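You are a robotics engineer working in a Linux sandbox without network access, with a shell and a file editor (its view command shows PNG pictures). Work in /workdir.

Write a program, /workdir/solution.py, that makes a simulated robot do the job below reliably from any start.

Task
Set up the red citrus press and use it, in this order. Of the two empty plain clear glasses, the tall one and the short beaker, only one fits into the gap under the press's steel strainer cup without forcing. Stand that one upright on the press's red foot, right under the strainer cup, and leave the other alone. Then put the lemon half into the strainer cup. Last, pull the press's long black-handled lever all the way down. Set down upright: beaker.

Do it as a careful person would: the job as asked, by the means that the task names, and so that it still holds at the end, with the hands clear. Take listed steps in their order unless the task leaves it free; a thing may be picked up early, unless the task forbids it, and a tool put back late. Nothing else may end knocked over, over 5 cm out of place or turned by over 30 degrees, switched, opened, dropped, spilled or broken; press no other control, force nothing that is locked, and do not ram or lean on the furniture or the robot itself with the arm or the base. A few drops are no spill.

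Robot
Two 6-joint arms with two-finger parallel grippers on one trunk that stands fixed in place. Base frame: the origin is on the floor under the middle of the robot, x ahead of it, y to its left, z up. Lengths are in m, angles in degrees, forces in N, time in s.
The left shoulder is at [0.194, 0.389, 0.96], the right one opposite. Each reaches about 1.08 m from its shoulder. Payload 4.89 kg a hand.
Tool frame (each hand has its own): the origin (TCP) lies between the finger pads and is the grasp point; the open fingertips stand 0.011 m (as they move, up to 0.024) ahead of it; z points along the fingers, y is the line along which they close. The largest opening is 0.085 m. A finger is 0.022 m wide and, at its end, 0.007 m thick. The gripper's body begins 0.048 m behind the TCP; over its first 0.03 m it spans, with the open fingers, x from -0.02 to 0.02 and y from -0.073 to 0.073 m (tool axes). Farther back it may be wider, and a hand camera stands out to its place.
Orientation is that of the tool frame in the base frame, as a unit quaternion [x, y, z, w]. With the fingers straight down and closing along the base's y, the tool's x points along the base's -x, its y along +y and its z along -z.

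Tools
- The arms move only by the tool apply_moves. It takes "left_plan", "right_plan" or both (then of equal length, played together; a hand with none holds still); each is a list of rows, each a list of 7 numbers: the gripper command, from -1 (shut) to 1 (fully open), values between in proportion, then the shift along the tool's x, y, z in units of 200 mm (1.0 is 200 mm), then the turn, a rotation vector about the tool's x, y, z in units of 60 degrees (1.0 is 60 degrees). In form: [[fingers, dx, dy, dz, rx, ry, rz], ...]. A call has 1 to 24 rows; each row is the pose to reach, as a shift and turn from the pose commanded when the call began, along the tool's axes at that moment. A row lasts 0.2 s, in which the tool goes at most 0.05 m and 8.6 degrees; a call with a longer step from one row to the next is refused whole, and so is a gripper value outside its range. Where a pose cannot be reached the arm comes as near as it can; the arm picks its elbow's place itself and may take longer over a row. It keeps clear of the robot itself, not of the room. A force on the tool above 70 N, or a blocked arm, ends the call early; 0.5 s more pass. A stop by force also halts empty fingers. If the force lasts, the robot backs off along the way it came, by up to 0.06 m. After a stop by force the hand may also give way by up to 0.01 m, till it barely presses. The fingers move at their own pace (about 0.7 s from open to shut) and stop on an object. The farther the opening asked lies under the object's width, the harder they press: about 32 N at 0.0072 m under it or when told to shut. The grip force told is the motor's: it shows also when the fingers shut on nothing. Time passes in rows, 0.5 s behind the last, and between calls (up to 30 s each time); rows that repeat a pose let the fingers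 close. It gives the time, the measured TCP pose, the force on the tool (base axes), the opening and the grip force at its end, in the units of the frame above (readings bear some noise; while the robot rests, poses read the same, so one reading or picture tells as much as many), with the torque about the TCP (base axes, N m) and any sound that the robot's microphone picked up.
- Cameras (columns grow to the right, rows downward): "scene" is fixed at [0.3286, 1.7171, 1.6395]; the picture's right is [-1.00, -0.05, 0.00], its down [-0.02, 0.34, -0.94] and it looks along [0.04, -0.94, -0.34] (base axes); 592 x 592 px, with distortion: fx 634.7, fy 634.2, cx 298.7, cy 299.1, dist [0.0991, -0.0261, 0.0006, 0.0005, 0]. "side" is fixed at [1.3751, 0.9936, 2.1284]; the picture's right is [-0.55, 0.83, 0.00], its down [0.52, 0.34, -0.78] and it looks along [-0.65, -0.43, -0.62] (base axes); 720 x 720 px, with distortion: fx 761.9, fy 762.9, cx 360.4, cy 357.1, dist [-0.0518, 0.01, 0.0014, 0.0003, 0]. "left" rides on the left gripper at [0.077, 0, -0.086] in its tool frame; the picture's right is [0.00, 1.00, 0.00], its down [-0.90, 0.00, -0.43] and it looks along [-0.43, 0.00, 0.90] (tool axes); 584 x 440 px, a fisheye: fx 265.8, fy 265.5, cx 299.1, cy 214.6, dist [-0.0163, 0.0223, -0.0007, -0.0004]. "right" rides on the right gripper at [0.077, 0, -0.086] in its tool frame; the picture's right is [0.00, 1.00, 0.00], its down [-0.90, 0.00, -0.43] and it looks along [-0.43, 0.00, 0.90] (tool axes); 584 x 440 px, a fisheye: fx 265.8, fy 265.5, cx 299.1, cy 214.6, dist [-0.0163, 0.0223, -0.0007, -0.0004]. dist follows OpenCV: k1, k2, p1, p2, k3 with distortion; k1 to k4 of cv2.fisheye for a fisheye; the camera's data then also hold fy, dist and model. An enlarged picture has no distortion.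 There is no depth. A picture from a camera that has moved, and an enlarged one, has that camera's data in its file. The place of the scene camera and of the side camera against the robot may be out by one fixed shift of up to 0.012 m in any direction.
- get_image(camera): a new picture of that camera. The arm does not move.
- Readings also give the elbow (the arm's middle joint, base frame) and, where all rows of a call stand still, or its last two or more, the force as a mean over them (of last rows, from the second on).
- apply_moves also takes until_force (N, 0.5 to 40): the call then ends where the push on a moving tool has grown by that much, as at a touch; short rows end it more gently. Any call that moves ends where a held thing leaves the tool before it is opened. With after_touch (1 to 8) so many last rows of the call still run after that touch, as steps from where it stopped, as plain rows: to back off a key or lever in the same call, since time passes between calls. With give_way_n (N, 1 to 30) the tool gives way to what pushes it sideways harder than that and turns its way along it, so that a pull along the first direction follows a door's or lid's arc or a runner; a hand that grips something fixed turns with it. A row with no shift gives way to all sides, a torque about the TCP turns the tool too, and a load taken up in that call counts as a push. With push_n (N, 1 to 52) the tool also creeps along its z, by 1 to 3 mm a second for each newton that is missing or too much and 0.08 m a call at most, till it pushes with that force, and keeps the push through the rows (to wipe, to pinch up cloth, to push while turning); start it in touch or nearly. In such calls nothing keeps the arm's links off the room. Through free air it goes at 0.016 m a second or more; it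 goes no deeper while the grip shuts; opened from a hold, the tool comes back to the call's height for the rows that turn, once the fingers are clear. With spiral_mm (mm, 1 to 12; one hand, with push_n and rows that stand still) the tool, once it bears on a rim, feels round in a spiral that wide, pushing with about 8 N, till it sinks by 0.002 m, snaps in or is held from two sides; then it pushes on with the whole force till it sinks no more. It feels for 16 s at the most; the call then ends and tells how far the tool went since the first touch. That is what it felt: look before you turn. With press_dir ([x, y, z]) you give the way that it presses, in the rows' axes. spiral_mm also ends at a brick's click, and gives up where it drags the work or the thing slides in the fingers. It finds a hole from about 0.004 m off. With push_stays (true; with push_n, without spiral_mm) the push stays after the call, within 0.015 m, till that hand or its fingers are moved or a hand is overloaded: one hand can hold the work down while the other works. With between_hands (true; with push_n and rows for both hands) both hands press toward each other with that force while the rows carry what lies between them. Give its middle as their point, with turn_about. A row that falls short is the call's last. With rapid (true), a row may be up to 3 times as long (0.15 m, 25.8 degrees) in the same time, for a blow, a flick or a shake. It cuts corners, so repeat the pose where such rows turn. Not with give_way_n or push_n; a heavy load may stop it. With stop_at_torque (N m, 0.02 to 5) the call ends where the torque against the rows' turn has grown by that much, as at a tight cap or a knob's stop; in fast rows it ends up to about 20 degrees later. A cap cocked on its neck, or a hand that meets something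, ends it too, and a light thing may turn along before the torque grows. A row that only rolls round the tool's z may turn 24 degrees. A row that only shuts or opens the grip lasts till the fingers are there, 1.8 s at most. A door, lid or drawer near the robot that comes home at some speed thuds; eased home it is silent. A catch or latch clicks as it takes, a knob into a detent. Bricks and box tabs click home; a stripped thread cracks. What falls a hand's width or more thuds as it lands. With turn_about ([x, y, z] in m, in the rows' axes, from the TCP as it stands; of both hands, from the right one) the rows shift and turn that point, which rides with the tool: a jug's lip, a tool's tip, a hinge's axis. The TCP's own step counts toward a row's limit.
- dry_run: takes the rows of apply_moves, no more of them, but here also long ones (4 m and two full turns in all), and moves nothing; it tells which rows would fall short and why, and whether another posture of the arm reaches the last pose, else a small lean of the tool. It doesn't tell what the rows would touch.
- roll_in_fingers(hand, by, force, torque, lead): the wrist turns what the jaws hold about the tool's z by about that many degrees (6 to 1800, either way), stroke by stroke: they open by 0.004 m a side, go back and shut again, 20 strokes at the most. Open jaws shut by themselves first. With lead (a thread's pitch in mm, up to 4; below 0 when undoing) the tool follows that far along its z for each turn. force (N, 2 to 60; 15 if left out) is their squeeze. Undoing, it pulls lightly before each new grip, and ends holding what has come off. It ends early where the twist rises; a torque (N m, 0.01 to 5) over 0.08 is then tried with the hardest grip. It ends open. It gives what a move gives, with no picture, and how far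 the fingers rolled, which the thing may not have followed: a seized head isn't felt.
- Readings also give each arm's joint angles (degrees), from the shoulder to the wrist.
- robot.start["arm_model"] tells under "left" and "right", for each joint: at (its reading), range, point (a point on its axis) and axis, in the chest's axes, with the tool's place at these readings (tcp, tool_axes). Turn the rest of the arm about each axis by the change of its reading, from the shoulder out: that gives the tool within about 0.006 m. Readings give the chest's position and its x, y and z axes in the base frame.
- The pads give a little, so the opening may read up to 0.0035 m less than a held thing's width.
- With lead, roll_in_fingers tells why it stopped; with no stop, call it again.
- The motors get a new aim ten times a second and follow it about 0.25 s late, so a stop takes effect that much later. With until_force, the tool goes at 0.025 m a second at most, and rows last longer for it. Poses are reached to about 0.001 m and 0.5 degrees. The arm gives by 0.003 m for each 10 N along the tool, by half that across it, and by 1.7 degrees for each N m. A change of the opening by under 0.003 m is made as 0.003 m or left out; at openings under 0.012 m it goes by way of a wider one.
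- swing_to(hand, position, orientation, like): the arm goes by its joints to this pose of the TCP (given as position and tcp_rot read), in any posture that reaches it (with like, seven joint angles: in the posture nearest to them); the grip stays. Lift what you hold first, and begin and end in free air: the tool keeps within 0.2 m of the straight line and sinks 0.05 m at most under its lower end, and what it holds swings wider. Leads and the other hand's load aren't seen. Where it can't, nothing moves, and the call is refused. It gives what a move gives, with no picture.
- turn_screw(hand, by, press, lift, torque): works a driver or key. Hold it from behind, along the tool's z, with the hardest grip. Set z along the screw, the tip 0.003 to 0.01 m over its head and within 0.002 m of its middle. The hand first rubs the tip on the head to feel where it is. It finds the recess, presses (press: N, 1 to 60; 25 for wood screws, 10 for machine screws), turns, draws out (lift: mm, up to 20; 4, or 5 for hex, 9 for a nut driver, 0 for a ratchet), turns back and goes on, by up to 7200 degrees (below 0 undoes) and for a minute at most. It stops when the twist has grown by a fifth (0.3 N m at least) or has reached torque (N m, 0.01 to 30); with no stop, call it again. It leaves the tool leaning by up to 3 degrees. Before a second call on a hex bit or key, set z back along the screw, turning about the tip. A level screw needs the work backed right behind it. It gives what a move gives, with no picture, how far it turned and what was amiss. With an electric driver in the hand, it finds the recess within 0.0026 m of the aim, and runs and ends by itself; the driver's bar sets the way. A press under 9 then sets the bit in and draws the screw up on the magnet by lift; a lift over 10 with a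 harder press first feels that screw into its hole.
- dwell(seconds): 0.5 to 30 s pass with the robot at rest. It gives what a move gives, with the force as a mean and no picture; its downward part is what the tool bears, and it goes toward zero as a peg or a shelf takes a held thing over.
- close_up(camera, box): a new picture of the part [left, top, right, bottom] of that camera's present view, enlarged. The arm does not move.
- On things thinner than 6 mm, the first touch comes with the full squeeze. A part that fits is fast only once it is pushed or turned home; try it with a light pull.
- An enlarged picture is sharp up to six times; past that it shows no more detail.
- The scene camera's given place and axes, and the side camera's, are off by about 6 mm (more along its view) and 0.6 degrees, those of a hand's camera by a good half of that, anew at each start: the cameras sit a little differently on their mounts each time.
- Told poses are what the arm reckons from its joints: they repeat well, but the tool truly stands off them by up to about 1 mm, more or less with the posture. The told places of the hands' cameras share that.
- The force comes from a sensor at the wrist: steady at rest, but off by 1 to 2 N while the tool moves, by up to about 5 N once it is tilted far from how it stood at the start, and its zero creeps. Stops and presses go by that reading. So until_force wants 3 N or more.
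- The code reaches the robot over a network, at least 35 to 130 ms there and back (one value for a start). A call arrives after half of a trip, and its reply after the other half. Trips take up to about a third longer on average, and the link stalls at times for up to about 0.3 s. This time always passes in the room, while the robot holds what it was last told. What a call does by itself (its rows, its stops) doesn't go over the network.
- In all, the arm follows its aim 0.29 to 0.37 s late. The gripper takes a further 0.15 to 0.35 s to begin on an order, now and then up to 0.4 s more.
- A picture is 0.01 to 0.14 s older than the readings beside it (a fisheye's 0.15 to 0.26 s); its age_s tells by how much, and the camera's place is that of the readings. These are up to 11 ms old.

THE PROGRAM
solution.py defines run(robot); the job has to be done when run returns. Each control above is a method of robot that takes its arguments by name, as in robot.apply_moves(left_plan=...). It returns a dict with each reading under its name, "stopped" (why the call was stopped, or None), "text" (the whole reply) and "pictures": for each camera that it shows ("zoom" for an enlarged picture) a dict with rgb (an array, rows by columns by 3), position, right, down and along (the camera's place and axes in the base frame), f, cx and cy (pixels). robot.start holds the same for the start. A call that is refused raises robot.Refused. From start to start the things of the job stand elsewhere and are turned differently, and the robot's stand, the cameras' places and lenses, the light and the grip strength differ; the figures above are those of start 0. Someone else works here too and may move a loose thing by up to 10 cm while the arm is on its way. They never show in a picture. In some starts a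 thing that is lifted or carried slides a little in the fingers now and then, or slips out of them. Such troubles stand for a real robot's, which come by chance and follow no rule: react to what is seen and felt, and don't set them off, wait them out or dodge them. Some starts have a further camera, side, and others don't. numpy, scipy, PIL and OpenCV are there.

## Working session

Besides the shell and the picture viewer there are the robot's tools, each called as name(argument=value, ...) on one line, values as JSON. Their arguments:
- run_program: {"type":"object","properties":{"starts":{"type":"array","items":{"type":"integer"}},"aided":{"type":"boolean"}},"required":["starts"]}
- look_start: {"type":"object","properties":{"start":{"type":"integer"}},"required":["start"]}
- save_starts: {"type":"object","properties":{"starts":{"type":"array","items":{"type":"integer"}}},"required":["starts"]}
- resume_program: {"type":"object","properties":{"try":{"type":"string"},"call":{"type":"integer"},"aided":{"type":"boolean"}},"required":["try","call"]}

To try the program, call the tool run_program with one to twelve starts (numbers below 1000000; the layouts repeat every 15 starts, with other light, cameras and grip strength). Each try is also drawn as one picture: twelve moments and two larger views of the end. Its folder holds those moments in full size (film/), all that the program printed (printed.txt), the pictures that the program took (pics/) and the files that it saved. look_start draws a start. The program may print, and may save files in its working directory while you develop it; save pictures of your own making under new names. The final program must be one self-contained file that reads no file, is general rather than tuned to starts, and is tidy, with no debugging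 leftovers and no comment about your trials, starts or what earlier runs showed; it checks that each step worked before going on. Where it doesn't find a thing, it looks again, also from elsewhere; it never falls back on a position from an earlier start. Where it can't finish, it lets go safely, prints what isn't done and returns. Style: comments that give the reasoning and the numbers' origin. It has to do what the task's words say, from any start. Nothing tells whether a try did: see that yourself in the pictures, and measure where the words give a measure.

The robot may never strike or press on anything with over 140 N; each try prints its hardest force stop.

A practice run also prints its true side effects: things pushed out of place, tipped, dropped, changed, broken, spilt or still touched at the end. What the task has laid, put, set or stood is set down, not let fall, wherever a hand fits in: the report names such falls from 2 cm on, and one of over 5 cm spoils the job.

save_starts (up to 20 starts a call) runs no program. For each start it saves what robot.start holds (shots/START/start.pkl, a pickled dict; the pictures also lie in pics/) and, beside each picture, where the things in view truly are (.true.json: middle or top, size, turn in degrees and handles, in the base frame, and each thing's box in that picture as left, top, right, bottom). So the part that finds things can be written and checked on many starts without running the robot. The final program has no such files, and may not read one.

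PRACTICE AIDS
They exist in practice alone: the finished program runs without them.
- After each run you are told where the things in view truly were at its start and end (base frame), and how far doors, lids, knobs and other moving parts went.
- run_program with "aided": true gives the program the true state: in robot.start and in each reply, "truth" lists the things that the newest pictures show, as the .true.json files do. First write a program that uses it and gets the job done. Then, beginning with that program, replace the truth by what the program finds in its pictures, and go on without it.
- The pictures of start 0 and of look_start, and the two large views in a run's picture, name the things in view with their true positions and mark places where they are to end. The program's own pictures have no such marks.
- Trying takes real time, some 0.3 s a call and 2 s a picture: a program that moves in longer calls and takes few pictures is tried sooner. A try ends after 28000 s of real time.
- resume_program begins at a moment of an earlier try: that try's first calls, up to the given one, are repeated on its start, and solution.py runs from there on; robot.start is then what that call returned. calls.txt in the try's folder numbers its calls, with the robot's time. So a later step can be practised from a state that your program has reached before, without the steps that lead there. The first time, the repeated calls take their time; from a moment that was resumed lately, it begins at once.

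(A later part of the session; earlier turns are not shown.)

View /workdir/v/a.jpg

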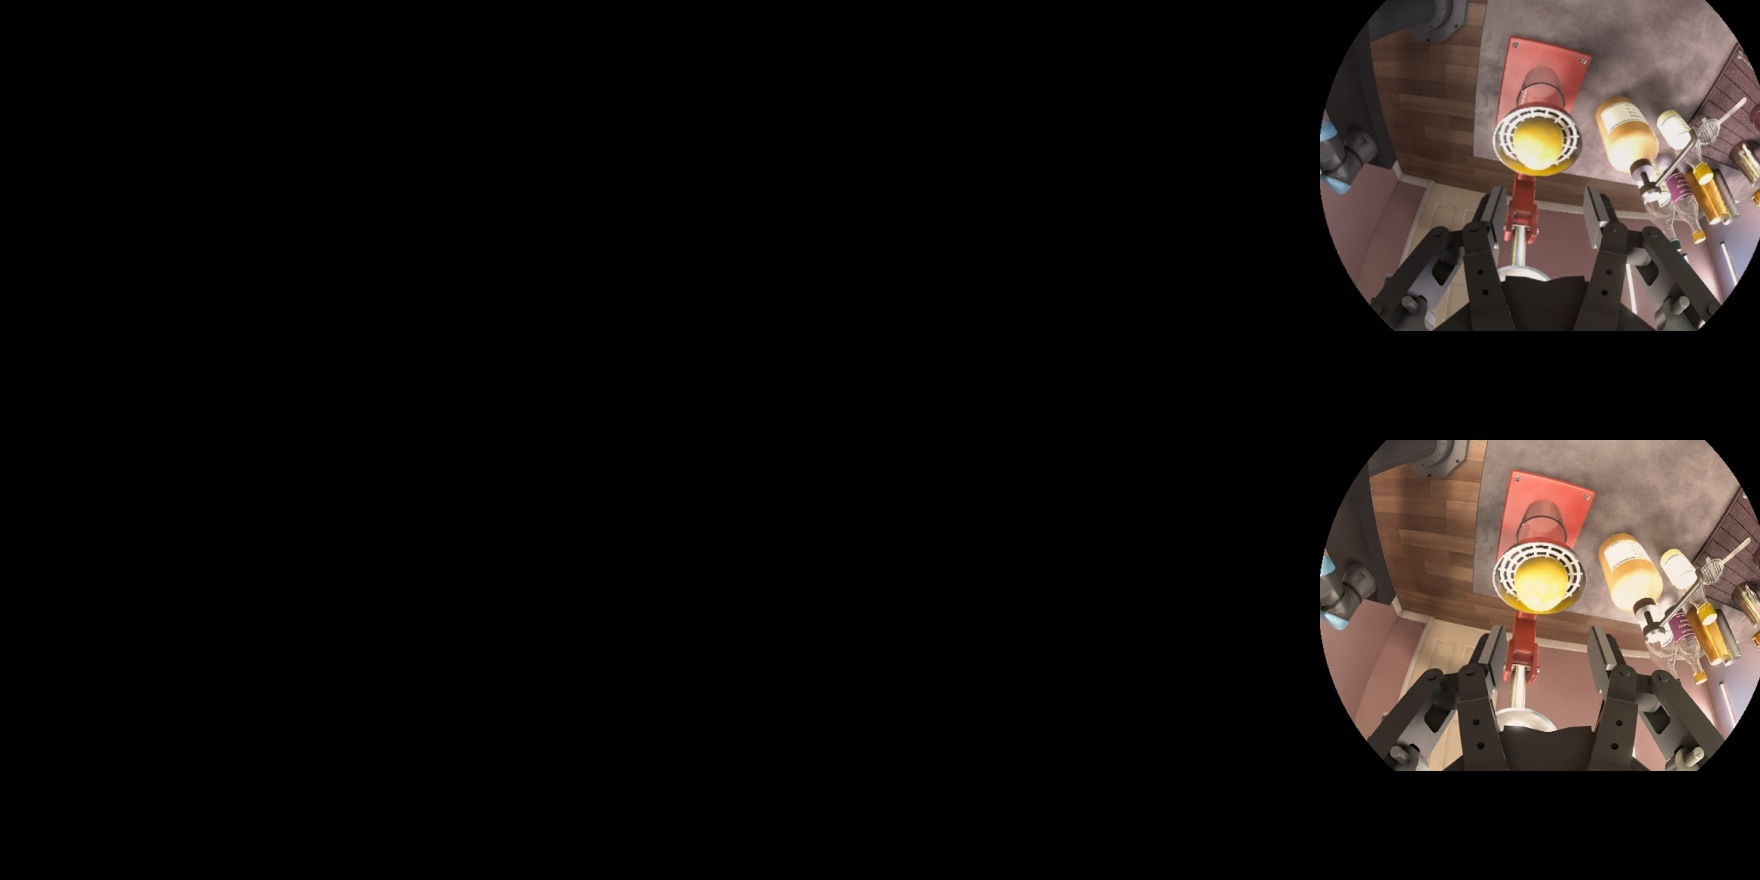

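```bash
cd /workdir && ls && cat build.sh && cat src/00_head.py src/10_kin.py
```

```text
__pycache__
build.sh
dev.py
exp1.py
exp2.py
feas.py
feas2.py
lib.py
mont.py
old
pics
runs
shots
solution.py
src
start0
summ.py
v
#!/bin/bash
cd /workdir; cat src/[0-9]*.py > lib.py
"""Sets up the citrus press and uses it."""
import cv2
import numpy as np
from scipy.optimize import least_squares
from scipy.spatial.transform import Rotation

UP = np.array([0.0, 0.0, 1.0])


def unit(v):
    v = np.asarray(v, float)
    return v / np.linalg.norm(v, axis=-1, keepdims=True)


def turn(axis, angle):
    """Rotation matrix (or a stack of them) about a unit axis, angle in radians."""
    return Rotation.from_rotvec(np.asarray(axis) * np.asarray(angle)[..., None]).as_matrix()


def dot(a, b):
    return np.sum(a * b, axis=-1)


def apply(rot, v):
    return np.einsum("...ij,...j->...i", rot, v)


def angle_about(axis, a, b):
    """The angle that turns a into b about the axis."""
    return np.arctan2(dot(axis, np.cross(a, b)), dot(a, b) - dot(a, axis) * dot(b, axis))


class Kinematics:
    JOINTS = [0, 1, 3, 4, 5, 6]  # the third of the seven readings is a dummy

    def __init__(self, start, hand):
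        model = start["arm_model"][hand]
        chest, axes = np.array(start["chest position"]), np.array(start["chest axes"])
        self.q0 = np.radians(model["at"])[self.JOINTS]
        self.low, self.high = np.radians(model["range"])[self.JOINTS].T
        self.point = chest + np.array(model["point"])[self.JOINTS] @ axes
        self.axis = unit(np.array(model["axis"])[self.JOINTS] @ axes)
        self.tcp = chest + np.array(model["tcp"]) @ axes
        self.rot = Rotation.from_matrix((np.array(model["tool_axes"]) @ axes).T).as_matrix()
        self.hand_length = dot(self.tcp - self.point[4], self.rot[:, 2])
        self.wrist = self.tcp - self.hand_length * self.rot[:, 2]
        self.branches = [(a, b) for a in (1, -1) for b in (1, -1)]
        self.branch = min(self.branches, key=lambda b: np.nan_to_num(
            np.abs(self.inverse(self.tcp[None], self.rot[None], b) - self.q0).max(), nan=9.0))

    def forward(self, q):
        """Joint points (n, 6, 3), joint axes (n, 6, 3), TCP (n, 3) and tool axes (n, 3, 3)."""
        rot, shift = np.tile(np.eye(3), (len(q), 1, 1)), np.zeros((len(q), 3))
        points, axes = [], []
        for j in range(6):
            here = apply(rot, self.point[j]) + shift
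            points.append(here)
            axes.append(apply(rot, self.axis[j]))
            rot = rot @ turn(self.axis[j], q[:, j] - self.q0[j])
            shift = here - apply(rot, self.point[j])
        return np.stack(points, 1), np.stack(axes, 1), apply(rot, self.tcp) + shift, rot @ self.rot

    def inverse(self, pos, rot, branch=None):
        """Closed-form joint angles (n, 6) in the posture the arm started in; NaN out of reach."""
        shoulder_side, wrist_side = branch or self.branch
        p, w = self.point, self.axis
        n = w[1]
        wrist = pos - self.hand_length * rot[:, :, 2] - p[0]
        with np.errstate(invalid="ignore"):
            offset = dot(self.wrist - p[0], n) / np.hypot(wrist[:, 0], wrist[:, 1])
            t0 = angle_about(w[0], n, wrist) + shoulder_side * np.arccos(offset)
        lost = np.isnan(t0)
        back = turn(w[0], -np.nan_to_num(t0))
        wrist, rot = apply(back, wrist) + p[0], back @ rot
        link = wrist_side * unit(np.cross(n, rot[:, :, 2]) + 1e-9)
        pitch = angle_about(n, w[4], link)
        pitched = turn(n, pitch) @ self.rot
        t4 = angle_about(link, pitched[:, :, 2], rot[:, :, 2])
        bent = turn(link, t4) @ pitched
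        t5 = angle_about(rot[:, :, 2], bent[:, :, 0], rot[:, :, 0]) * np.sign(dot(w[5], self.rot[:, 2]))
        reach = wrist - dot(self.wrist - p[4], w[4]) * link - p[1]
        upper, fore = p[2] - p[1], p[3] - p[2]
        upper, fore, reach = (v - dot(v, n)[..., None] * n for v in (upper, fore, reach))
        a, b = np.linalg.norm(upper), np.linalg.norm(fore)
        cosine = (dot(reach, reach) - a * a - b * b) / (2 * a * b)
        lost |= np.abs(cosine) > 1
        bend = angle_about(n, upper, fore)
        t2 = np.sign(bend) * np.arccos(np.clip(cosine, -1, 1)) - bend
        t1 = angle_about(n, upper + apply(turn(n, t2), fore), reach)
        q = self.q0 + np.stack([t0, t1, t2 * np.sign(dot(w[2], n)),
                                (pitch - t1 - t2) * np.sign(dot(w[3], n)), t4, t5], 1)
        middle = (self.low + self.high) / 2
        q = middle + (q - middle + np.pi) % (2 * np.pi) - np.pi
        q[lost] = np.nan
        return q
```

```bash
cd /workdir && cat src/20_world.py src/30_arm.py
```

```text
COUNTER_Z = 0.900
FOOT_Z = 0.912
GRID_Z = 1.075
CUP_RIM_Z, CUP_RADIUS = 1.085, 0.047
SPOUT_Z = 1.022
PIVOT = np.array([0.0, -0.090, 1.135])
LEVER_UP = 100.0
HANDLE_FROM, HANDLE_TO, HANDLE_RADIUS = 0.22, 0.32, 0.013
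BEAKER_RADIUS, BEAKER_HEIGHT = 0.033, 0.085
TALL_RADIUS, TALL_HEIGHT = 0.033, 0.15
LEMON_RADIUS, LEMON_HEIGHT = 0.029, 0.036
BOARD_SIZE = np.array([0.28, 0.18, 0.022])
MAX_OPENING = 0.085


def box(low, high):
    middle, half = (np.array(low) + high) / 2, (np.array(high) - low) / 2

    def distance(p):
        d = np.abs(p - middle) - half
        return np.linalg.norm(np.maximum(d, 0), axis=-1) + np.minimum(d.max(-1), 0)
    return distance


def post(u, v, radius, low, high):
    def distance(p):
        a = np.hypot(p[..., 0] - u, p[..., 1] - v) - radius
        b = np.abs(p[..., 2] - (low + high) / 2) - (high - low) / 2
        return np.hypot(np.maximum(a, 0), np.maximum(b, 0)) + np.minimum(np.maximum(a, b), 0)
    return distance


def from_segment(p, a, b):
    t = np.clip(dot(p - a, b - a) / dot(b - a, b - a), 0, 1)
    return np.linalg.norm(p - a - t[..., None] * (b - a), axis=-1)


def rod(a, b, radius):
    a, b = np.array(a, float), np.array(b, float)
    return lambda p: from_segment(p, a, b) - radius


def strainer(p):
    """The cup with its 43 degree funnel and spout."""
    r = np.hypot(p[..., 0], p[..., 1])
    cup = post(0, 0, CUP_RADIUS, 1.037, CUP_RIM_Z)(p)
    cone = (r - 0.006) * 0.68 - (p[..., 2] - 1.037) * 0.73
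    return np.minimum(np.maximum(cup, cone), post(0, 0, 0.006, SPOUT_Z, 1.04)(p))


def lever_axes(angle):
    """Along the lever, and the way its handle goes when it is pulled (press frame)."""
    c, s = np.cos(np.radians(angle)), np.sin(np.radians(angle))
    return np.array([0, c, s]), np.array([0, s, -c])


def lever(angle):
    along, ahead = lever_axes(angle)
    mouth = PIVOT + 0.09 * along + 0.045 * ahead
    bar = rod(PIVOT, PIVOT + HANDLE_TO * along, HANDLE_RADIUS)
    return lambda p: np.minimum(bar(p), np.maximum(np.linalg.norm(p - mouth, axis=-1) - 0.043, dot(p - mouth, ahead)))


FIXTURES = {
    "counter": box((-0.115, -0.225, 0.0), (2.0, 0.545, COUNTER_Z)),
    "foot": box((-0.07, -0.125, 0.89), (0.07, 0.07, FOOT_Z)),
    "column": box((-0.02, -0.105, 0.9), (0.02, -0.074, 1.152)),
    "strainer": strainer,
    "syrup": post(0.165, -0.03, 0.046, 0.9, 1.065),
    "pump": rod((0.165, -0.03, 1.098), (0.165, 0.06, 1.096), 0.018),
    "bottles": box((0.25, -0.225, 0.9), (2.0, 0.035, 1.17)),
    "mat": box((0.35, -0.06, 0.9), (2.0, 0.24, 0.92)),
    "shakers": box((0.5, -0.06, 0.9), (2.0, 0.24, 1.1)),
}


def hand_spheres(opening):
    """Rows of x, y, z, radius in the tool frame; the first 12 are the fingers."""
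    half = opening / 2
    tip = 0.024 - 0.013 * (opening / MAX_OPENING) ** 2
    fingers = [(x, s * (half + 0.006), tip - z, 0.006) for s in (1, -1) for x in (-0.005, 0.005)
               for z in (0.006, 0.02, 0.034)]
    links = [(x, s * y, z, 0.01) for s in (1, -1) for x in (-0.009, 0.009)
             for y, z in ((half + 0.022, tip - 0.048), (half / 2 + 0.041, tip - 0.075), (0.06, -0.088))]
    body = [(0, y, -0.064, 0.018) for y in (-0.02, 0, 0.02)]
    body += [(0, 0, z, 0.039) for z in (-0.12, -0.15, -0.18, -0.21, -0.24, -0.265)]
    plug = [(-0.055, y, z, 0.001) for y in (-0.016, 0, 0.016) for z in (-0.085, -0.096, -0.108, -0.12)]
    camera = [(x, y, z, 0.001) for y in (-0.013, 0.013) for x, z in ((0.088, -0.081), (0.066, -0.091), (0.099, -0.103), (0.076, -0.114))]
    return np.array(fingers + links + body + plug + camera)


class Press:
    def __init__(self, x, y, yaw):
        self.pose = np.array([x, y, yaw])
        self.origin, self.rot = np.array([x, y, 0.0]), turn(UP, yaw)

    def to_base(self, p):
        return self.origin + np.asarray(p) @ self.rot.T

    def from_base(self, p):
        return (np.asarray(p) - self.origin) @ self.rot


TRUNK = box((-0.1, -0.56, 0.7), (0.19, 0.56, 0.8))


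class GiveUp(Exception):
    """The job can't be carried on safely."""


def tool_rot(heading, dip):
    """Tool axes with the fingers closing level and the camera hanging on the lower side."""
    h, d = np.radians(heading), np.radians(dip)
    z = np.array([np.cos(h) * np.cos(d), np.sin(h) * np.cos(d), -np.sin(d)])
    y = np.array([-np.sin(h), np.cos(h), 0.0])
    return np.stack([np.cross(y, z), y, z], 1)


def level(heading):
    return np.array([np.cos(np.radians(heading)), np.sin(np.radians(heading)), 0.0])


def subdivide(poses, step, degrees):
    """Positions and tool axes along straight lines between the poses, the first included."""
    pos, rot = [poses[0][0]], [poses[0][1]]
    for (p0, r0), (p1, r1) in zip(poses, poses[1:]):
        swing = Rotation.from_matrix(r0.T @ r1).as_rotvec()
        count = int(np.ceil(max(np.linalg.norm(p1 - p0) / step, np.degrees(np.linalg.norm(swing)) / degrees, 1)))
        part = np.arange(1, count + 1)[:, None] / count
        pos.extend(p0 + part * (p1 - p0))
        rot.extend(r0 @ Rotation.from_rotvec(part * swing).as_matrix())
    return np.array(pos), np.array(rot)


class Arm:
    def __init__(self, robot, hand):
        self.robot, self.hand = robot, hand
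        self.kin = Kinematics(robot.start, hand)
        self.asked = MAX_OPENING
        self.read(robot.start)
        self.aim = self.home = self.pose

    def read(self, reply):
        self.pos = np.array(reply[self.hand + "_position"], float)
        self.rot = Rotation.from_quat(reply[self.hand + "_tcp_rot"]).as_matrix()
        self.pose = (self.pos, self.rot)
        self.opening = reply[self.hand + "_opening"]
        self.force = np.array(reply[self.hand + "_force"], float)

    def follow(self, poses, opening=None, speed=0.2, **options):
        if opening is not None:
            self.asked = float(np.clip(opening, 0, MAX_OPENING))
        pos, rot = subdivide([self.aim] + list(poses), 0.2 * speed, 7.5)
        for first in range(1, len(pos), 24):
            p0, r0 = self.aim
            p, r = pos[first:first + 24], rot[first:first + 24]
            rows = np.column_stack([np.full(len(p), 2 * self.asked / MAX_OPENING - 1), (p - p0) @ r0 / 0.2,
                                    Rotation.from_matrix(r0.T @ r).as_rotvec(degrees=True) / 60])
            reply = self.robot.apply_moves(**{self.hand + "_plan": rows.round(5).tolist()}, **options)
            self.read(reply)
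            loaded = not reply["stopped"] and np.linalg.norm(self.force) > 8
            self.aim = (p[-1], r[-1]) if loaded else self.pose
            if reply["stopped"]:
                return reply["stopped"]
        return None

    def grip(self, opening):
        return self.follow([self.aim], opening)

    def spheres(self, q):
        points, axes, _, _ = self.kin.forward(q)
        n = axes[:, 1]
        knee = points[:, 2] + dot(points[:, 1] - points[:, 2], n)[:, None] * n
        wrist = points[:, 4] + dot(self.kin.wrist - self.kin.point[4], self.kin.axis[4]) * axes[:, 4]
        links = [(points[:, 1], knee, 0.06, 6), (knee, points[:, 2], 0.062, 2), (points[:, 2], points[:, 3], 0.047, 9),
                 (points[:, 3] + 0.15 * (points[:, 3] - points[:, 4]), points[:, 4], 0.044, 4),
                 (points[:, 4] + 0.2 * (points[:, 4] - wrist), wrist, 0.044, 4)]
        centres = [a[:, None] + np.linspace(0, 1, k)[:, None] * (b - a)[:, None] for a, b, _, k in links]
        return np.concatenate(centres, 1), np.concatenate([[r] * k for _, _, r, k in links])

    def joints(self, pose):
        return self.kin.inverse(pose[0][None], pose[1][None])[0]

    def as_obstacle(self):
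        centres, radii = self.spheres(self.joints(self.pose)[None])
        hand = self.pos + np.array([[0, 0, -0.04], [0, 0, -0.1], [0, 0, -0.18]]) @ self.rot.T
        centres, radii = np.concatenate([centres[0], hand]), np.concatenate([radii, [0.085, 0.1, 0.05]])
        return lambda p: (np.linalg.norm(p[..., None, :] - centres, axis=-1) - radii).min(-1)

    def slack(self, pos, rot, room, opening=MAX_OPENING, held=None):
        q = self.kin.inverse(pos, rot)
        if np.isnan(q).any() or np.abs(np.diff(q, axis=0)).max(initial=0) > 1.0:
            return np.full(len(q), -1.0)
        hand = hand_spheres(opening)
        if held is not None:
            hand = np.concatenate([hand, held])
        hand_centres = pos[:, None] + hand[:, :3] @ rot.transpose(0, 2, 1)
        centres, radii = self.spheres(q)
        free = np.minimum((room(hand_centres) - hand[:, 3]).min(1), (room(centres) - radii).min(1) - 0.012)
        far = np.concatenate([hand_centres, centres[:, -8:]], 1)
        base = self.kin.point[0]
        own = np.minimum.reduce([from_segment(far, centres[:, :1], centres[:, 5:6]) - 0.06,
                                 from_segment(far, base + 0.02 * UP, base - 0.16 * UP) - 0.07, TRUNK(far)])
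        free = np.minimum(free, (own - np.concatenate([hand[:, 3], radii[-8:]])).min(1) - 0.02)
        degrees = np.degrees(np.minimum.reduce([np.minimum(q - self.kin.low, self.kin.high - q).min(1),
                                                np.abs(q[:, 4]) - 0.3, q[:, 2] - 0.2]))
        return np.minimum(free, (degrees - 4) * 0.003)

    def clearance(self, poses, room, opening=MAX_OPENING, held=None):
        return self.slack(*subdivide(poses, 0.02, 6), room, opening, held).min()

    def route(self, goal, room, wanted=0.025):
        q0, q1 = self.joints(self.aim), self.joints(goal)
        if np.isnan(q0).any() or np.isnan(q1).any():
            return None
        ends = self.slack(np.array([self.aim[0], goal[0]]), np.array([self.aim[1], goal[1]]), room)

        def leg(a, b):
            count = int(np.degrees(np.abs(b - a).max()) / 2.5) + 2
            _, _, pos, rot = self.kin.forward(a + np.linspace(0, 1, count)[:, None] * (b - a))
            needed = np.full(count, wanted)
            for end, free in zip((self.aim[0], goal[0]), ends):
                needed = np.minimum(needed, free - 0.002 + 0.15 * np.linalg.norm(pos - end, axis=1))
            return list(zip(pos, rot))[1:] if (self.slack(pos, rot, room) >= needed).all() else None

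        path = leg(q0, q1)
        if path:
            return path
        rng = np.random.default_rng(0)
        spread = np.repeat([0.15, 0.3, 0.5, 0.8], 150)[:, None]
        vias = q0 + rng.uniform(0.1, 0.9, spread.shape) * (q1 - q0) + spread * rng.normal(size=(len(spread), 6))
        vias = vias[((vias > self.kin.low) & (vias < self.kin.high)).all(1) & (vias[:, 4] * q0[4] > 0)]
        _, _, pos, rot = self.kin.forward(vias)
        order = np.argsort(np.linalg.norm(vias - q0, axis=1) + np.linalg.norm(vias - q1, axis=1))
        for k in order:
            if np.abs(self.kin.inverse(pos[k:k + 1], rot[k:k + 1]) - vias[k]).max() < 0.02 \
                    and self.slack(pos[k:k + 1], rot[k:k + 1], room)[0] > wanted:
                first = leg(q0, vias[k])
                second = first and leg(vias[k], q1)
                if second:
                    return first + second
        return None

    def travel(self, goal, room, opening=MAX_OPENING):
        path = self.route(goal, room) or self.route(goal, room, 0.012)
        if not path:
            return False
        # Thin the finely checked path out to rows of up to 0.04 m and 7 degrees.
        rows, last = [], self.aim
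        for pose, following in zip(path, path[1:]):
            if np.linalg.norm(following[0] - last[0]) > 0.04 or \
                    Rotation.from_matrix(last[1].T @ following[1]).magnitude() > np.radians(7.4):
                rows.append(pose)
                last = pose
        stopped = self.follow(rows + [goal], opening, speed=0.22)
        if stopped:
            raise GiveUp(f"the {self.hand} arm was stopped on its way: {stopped}")
        return True
```

```bash
cd /workdir && cat exp2.py dev.py mont.py
```

```text
import sys, json; sys.path.insert(0,'/workdir')
from lib import *
np.set_printoptions(precision=4,suppress=True,linewidth=150)
CAM=np.array([0.077,0,-0.086]); CT=25.5
class Spy:
    def __init__(s,robot):
        s.r=robot; s.start=robot.start; s.Refused=robot.Refused; s.n=0; s.log=[]; s.th={t['name']:t for t in robot.start['truth']}; s.tag=''; s.last={}
    def __getattr__(s,name):
        def f(**kw):
            r=getattr(s.r,name)(**kw); s.n+=1
            for t in r.get('truth',[]): s.th[t['name']]=t
            rec=dict(n=s.n,call=name,tag=s.tag,cam=kw.get('camera'),truth={k:dict(v) for k,v in s.th.items()},read={k:v for k,v in r.items() if k.startswith(('left_','right_','clock'))},stopped=r['stopped'])
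            s.log.append(rec); json.dump(s.log,open('log.json','w'))
            if name=='apply_moves':
                h='left' if 'left_plan' in kw else 'right'
                heard=[l for l in r['text'].split('\n') if 'heard' in l]
                print(s.n,r['clock'],s.tag,r[h+'_position'],'F',r[h+'_force'],'o',r[h+'_opening'],(r['stopped'] or '')[:110],heard or '',[(n[:5],s.th[n]['centre'],s.th[n]['tilt']) for n in('juice beaker','lemon half') if n in s.th])
            return r
        return f
def view(target,heading,elev,dist,roll=0):
    a=tool_rot(heading,elev)[:,2]
    R=turn(a,np.radians(roll))@tool_rot(heading,elev+CT)
    return (target-dist*a-R@CAM,R)
def run(robot0):
    sys.stdout=open('log.txt','w',buffering=1)
    robot=Spy(robot0); th=robot.th
    L,Rt=Arm(robot,'left'),Arm(robot,'right')
    t=th["press's strainer"]; yaw=t['yaw']; pr=Press(t['top'][0],t['top'][1],np.radians(yaw))
    def room(*extra):
        fs=list(FIXTURES.values())+[lever(100)]+list(extra); o=Rt.as_obstacle()
        return lambda p: np.minimum(np.minimum.reduce([f(pr.from_base(p)) for f in fs]),o(p))
    def shot(cam): return robot.get_image(camera=cam)['pictures'][cam]
    def zoom(cam,pic,P,half):
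        import dev
        c=dev.proj(pic,P); h=half*pic['f']/np.linalg.norm(P-pic['position']); H,W=pic['rgb'].shape[:2]
        h=min(h,H/2-1); c=np.clip(c,[h,h],[W-h,H-h])
        robot.close_up(camera=cam,box=[int(c[0]-h),int(c[1]-h),int(c[0]+h),int(c[1]+h)])
    robot.tag='fixed'
    zoom('scene',robot.start['pictures']['scene'],pr.to_base([0.08,0.2,0.95]),0.33)
    high=box((-0.1,0.07,0.9),(0.6,0.6,1.08))
    def look(tag,cands,*extra):
        rm=room(*extra); robot.tag=tag
        for c in cands:
            g=view(*c)
            if L.clearance([g],rm)>0.02 and L.travel(g,rm):
                print('   look',tag,c[1:]); return shot('left')
        print('   NO LOOK',tag)
    T=pr.to_base([0.08,0.2,0.9])
    p=look('survey',[(T,yaw+h,e,0.52) for e in (65,75) for h in (0,-20,20,-40)],high)
    zoom('left',p,T,0.3)
    T=pr.to_base([0,0,1.0])
    p=look('pressA',[(T,yaw+h,e,d,r) for h in (-10,-30,-50) for e,d in ((50,0.33),(60,0.4)) for r in (0,40)],high)
    p=look('pressB',[(T,yaw+h,e,d,r) for h in (-100,-85,-70) for e,d in ((45,0.32),(50,0.38)) for r in (-30,0)],high)
    B=lambda: np.array(th['juice beaker']['centre'])-[0,0,0.043]
    def M(): return np.array(th['lemon half']['centre'])-[0,0,0.018]
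    for attempt in range(3):
        shot('side'); b=B(); rm=room(box((-0.15,max(0.23,pr.from_base(b)[1]+0.075),0.9),(0.4,0.6,0.922)))
        def G(h,b): return (b+0.048*UP-0.004*level(h),tool_rot(h,32))
        def P(h): return (pr.to_base([0,0,0.968])-0.004*level(h),tool_rot(h,32))
        h2=max(yaw+np.arange(-110,-20,10),key=lambda h:min(L.clearance([P(h),(P(h)[0]-0.14*level(h),P(h)[1])],room()),0.009)-1e-5*abs(h-yaw+55))
        sc={h:min(L.clearance([G(h,b),(G(h,b)[0]+0.08*UP-0.02*level(h),G(h,b)[1])],rm),0.014)-1e-5*abs(h-h2) for h in yaw+np.arange(-120,70,10)}
        h1=max(sc,key=sc.get); print('   headings',h1-yaw,h2-yaw,sc[h1])
        p=look('beakerlook',[(b+0.07*UP,h1,e,d) for e,d in((50,0.22),(60,0.25),(70,0.3))],post(*pr.from_base(b)[:2],0.04,0.9,0.99))
        zoom('left',p,b+0.06*UP,0.12); shot('side')
        if np.linalg.norm(B()-b)>0.005: print('   MOVED beaker at look',B()-b); continue
        g=G(h1,b); robot.tag='beakerpre'
        L.follow([(g[0]+0.075*UP-0.015*level(h1),tool_rot(h1,45))]); p=shot('left'); shot('side')
        if np.linalg.norm(B()-b)>0.005: print('   MOVED beaker at pre',B()-b); continue
        robot.tag='beakerin'; L.follow([(g[0]+0.03*UP-0.01*level(h1),g[1]),g],speed=0.1); shot('left')
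        if np.linalg.norm(B()-b)>0.005: print('   MOVED beaker at in',B()-b); L.follow([(g[0]+0.12*UP,g[1])]); continue
        L.grip(0); robot.tag='beakerlift'
        st=L.follow([(g[0]+0.02*UP,g[1])],speed=0.05); shot('left')
        e=P(h2); robot.tag='beakerentry'
        st=st or L.follow([(e[0]-0.14*level(h2),e[1])],speed=0.1); shot('left'); shot('side')
        robot.tag='beakerunder'
        st=st or L.follow([e],speed=0.07)
        if st:
            print('   LOST beaker',st); robot.dwell(seconds=1); shot('side'); L.grip(0.085); L.follow([(L.pos-0.1*level(h2)+0.02*UP,L.rot)],speed=0.1); L.follow([(L.pos+0.1*UP,L.rot)]); continue
        shot('left'); robot.tag='beakerdown'
        L.follow([(e[0]-0.015*UP,e[1])],speed=0.01,until_force=3); L.grip(0.085); robot.tag='beakerout'
        L.follow([(e[0]-0.1*level(h2),e[1]),(e[0]-0.13*level(h2)+0.1*UP,e[1])],speed=0.12); shot('left')
        break
    p=look('beakercheck',[(pr.to_base([0,0,0.97]),yaw+h,e,0.24) for h in(h2-yaw,-75,-90) for e in (30,35)])
    zoom('left',p,pr.to_base([0,0,0.97]),0.11)
    for attempt in range(3):
        shot('side'); m=M(); 
        def G(h,m,z=0.023): return (m+z*UP,tool_rot(h,70))
        h2=yaw-75 if yaw==0 else yaw-90
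        h1=max(yaw+np.arange(-120,70,15),key=lambda h:min(L.clearance([G(h,m,0.05),G(h,m,0.15)],room()),0.03)-1e-5*abs(h-yaw+15))
        p=look('lemonlook',[(m+0.015*UP,h1,e,d) for e,d in((60,0.25),(70,0.3))],post(*pr.from_base(m)[:2],0.04,0.9,0.97)); shot('side')
        if np.linalg.norm(M()-m)>0.005: print('   MOVED lemon at look',M()-m); continue
        robot.tag='lemonpre'; L.follow([G(h1,m,0.075)],0.08); shot('left')
        if np.linalg.norm(M()-m)>0.005: print('   MOVED lemon at pre',M()-m); continue
        robot.tag='lemonin'; L.follow([G(h1,m,0.024)],speed=0.08); shot('left')
        if np.linalg.norm(M()-m)>0.005: print('   MOVED lemon at in',M()-m); L.follow([G(h1,m,0.12)]); continue
        L.grip(0); robot.tag='lemonlift'
        st=L.follow([G(h1,m,0.05)],speed=0.06); shot('left'); robot.tag='lemoncarry'
        st=st or L.follow([G(h2,pr.to_base([0,0.16,0.95]))],speed=0.12); robot.tag='lemonrise'
        st=st or L.follow([G(h2,pr.to_base([0,0.12,1.105]))],speed=0.12); shot('left'); robot.tag='lemonover'
        st=st or L.follow([G(h2,pr.to_base([0,0,1.1]))],speed=0.1)
        if st:
            print('   LOST lemon',st); robot.dwell(seconds=1); shot('left'); shot('side'); L.follow([(L.pos+0.1*UP,L.rot)],0.085); continue
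        shot('left'); robot.tag='lemondown'
        L.follow([G(h2,pr.to_base([0,0,1.06]))],speed=0.015,until_force=3); L.grip(L.opening+0.006); robot.tag='lemonup'
        L.follow([G(h2,pr.to_base([0,0.0,1.115])),G(h2,pr.to_base([0,0.03,1.16]))],speed=0.06); shot('left')
        break
import json, cv2, numpy as np, pickle, glob
def load(path):
    p=json.load(open(path.replace('.png','.json')))
    for k in ('position','right','down','along','dist'):
        if k in p: p[k]=np.array(p[k],float)
    p['rgb']=cv2.imread(path)[:,:,::-1].copy()
    return p
def proj(p,P):
    d=np.asarray(P,float)-p['position']
    x,y,z=d@p['right'],d@p['down'],d@p['along']
    fy=p.get('fy',p['f'])
    if p.get('model')=='fisheye':
        r=np.hypot(x,y)+1e-12; t=np.arctan2(r,z); k=p['dist']
        td=t*(1+k[0]*t**2+k[1]*t**4+k[2]*t**6+k[3]*t**8)
        a,b=x/r*td,y/r*td
    else:
        a,b=x/z,y/z
        if p.get('dist') is not None:
            k1,k2,p1,p2,k3=p['dist']; r2=a*a+b*b; g=1+k1*r2+k2*r2**2+k3*r2**3
            a,b=a*g+2*p1*a*b+p2*(r2+2*a*a),b*g+p1*(r2+2*b*b)+2*p2*a*b
    return np.stack([p['cx']+p['f']*a,p['cy']+fy*b],-1)
def ray(p,uv):
    uv=np.asarray(uv,float).reshape(-1,1,2)
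    K=np.array([[p['f'],0,p['cx']],[0,p.get('fy',p['f']),p['cy']],[0,0,1]])
    if p.get('model')=='fisheye': n=cv2.fisheye.undistortPoints(uv,K,p['dist'])
    else: n=cv2.undistortPoints(uv,K,p.get('dist'))
    n=n.reshape(-1,2)
    d=n[:,:1]*p['right']+n[:,1:]*p['down']+p['along']
    return d/np.linalg.norm(d,axis=1)[:,None]
def hit(p,uv,axis,val):
    d=ray(p,uv); t=(val-p['position'][axis])/d[:,axis]
    return p['position']+d*t[:,None]
def truth(s):
    th={}
    for f in glob.glob(f'/workdir/shots/{s}/pics/*.true.json'):
        for t in json.load(open(f))['things']: th[t['name']]=t
    return th
def pframe(s):
    t=truth(s)["press's strainer"]; a=np.radians(t['yaw'])
    return np.array([t['top'][0],t['top'][1],0.]),np.array([[np.cos(a),-np.sin(a),0],[np.sin(a),np.cos(a),0],[0,0,1]])
def ortho(p,O,R,z,ur=(-0.3,0.7),vr=(-0.3,0.7),res=0.002):
    u=np.arange(ur[0],ur[1],res); v=np.arange(vr[0],vr[1],res)
    U,V=np.meshgrid(u,v,indexing='ij')
    P=O+np.stack([U,V,np.full_like(U,z)],-1)@R.T
    uv=proj(p,P).astype(np.float32)
    im=cv2.remap(p['rgb'],uv[...,0],uv[...,1],cv2.INTER_LINEAR)[:,:,::-1].copy()
    for g in np.arange(-0.3,0.71,0.1):
        i=int(round((g-ur[0])/res)); j=int(round((g-vr[0])/res))
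        c=(0,255,0) if abs(g)<1e-6 else (0,110,0)
        if 0<=i<im.shape[0]: im[i,::3]=c
        if 0<=j<im.shape[1]: im[::3,j]=c
    return im
import sys, cv2, numpy as np
def mont(files,out,cols,w=None):
    ims=[cv2.imread(f) if isinstance(f,str) else f for f in files]
    ims=[i if i is not None else np.zeros((10,10,3),np.uint8) for i in ims]
    if w: ims=[cv2.resize(i,(w,int(i.shape[0]*w/i.shape[1])),interpolation=cv2.INTER_AREA) for i in ims]
    H=max(i.shape[0] for i in ims);W=max(i.shape[1] for i in ims)
    rows=(len(ims)+cols-1)//cols
    M=np.zeros((H*rows,W*cols,3),np.uint8)
    for k,i in enumerate(ims):
        M[k//cols*H:k//cols*H+i.shape[0],k%cols*W:k%cols*W+i.shape[1]]=i
    cv2.imwrite(out,M)
if __name__=='__main__':
    mont(sys.argv[4:],sys.argv[1],int(sys.argv[2]),int(sys.argv[3]) or None)
```

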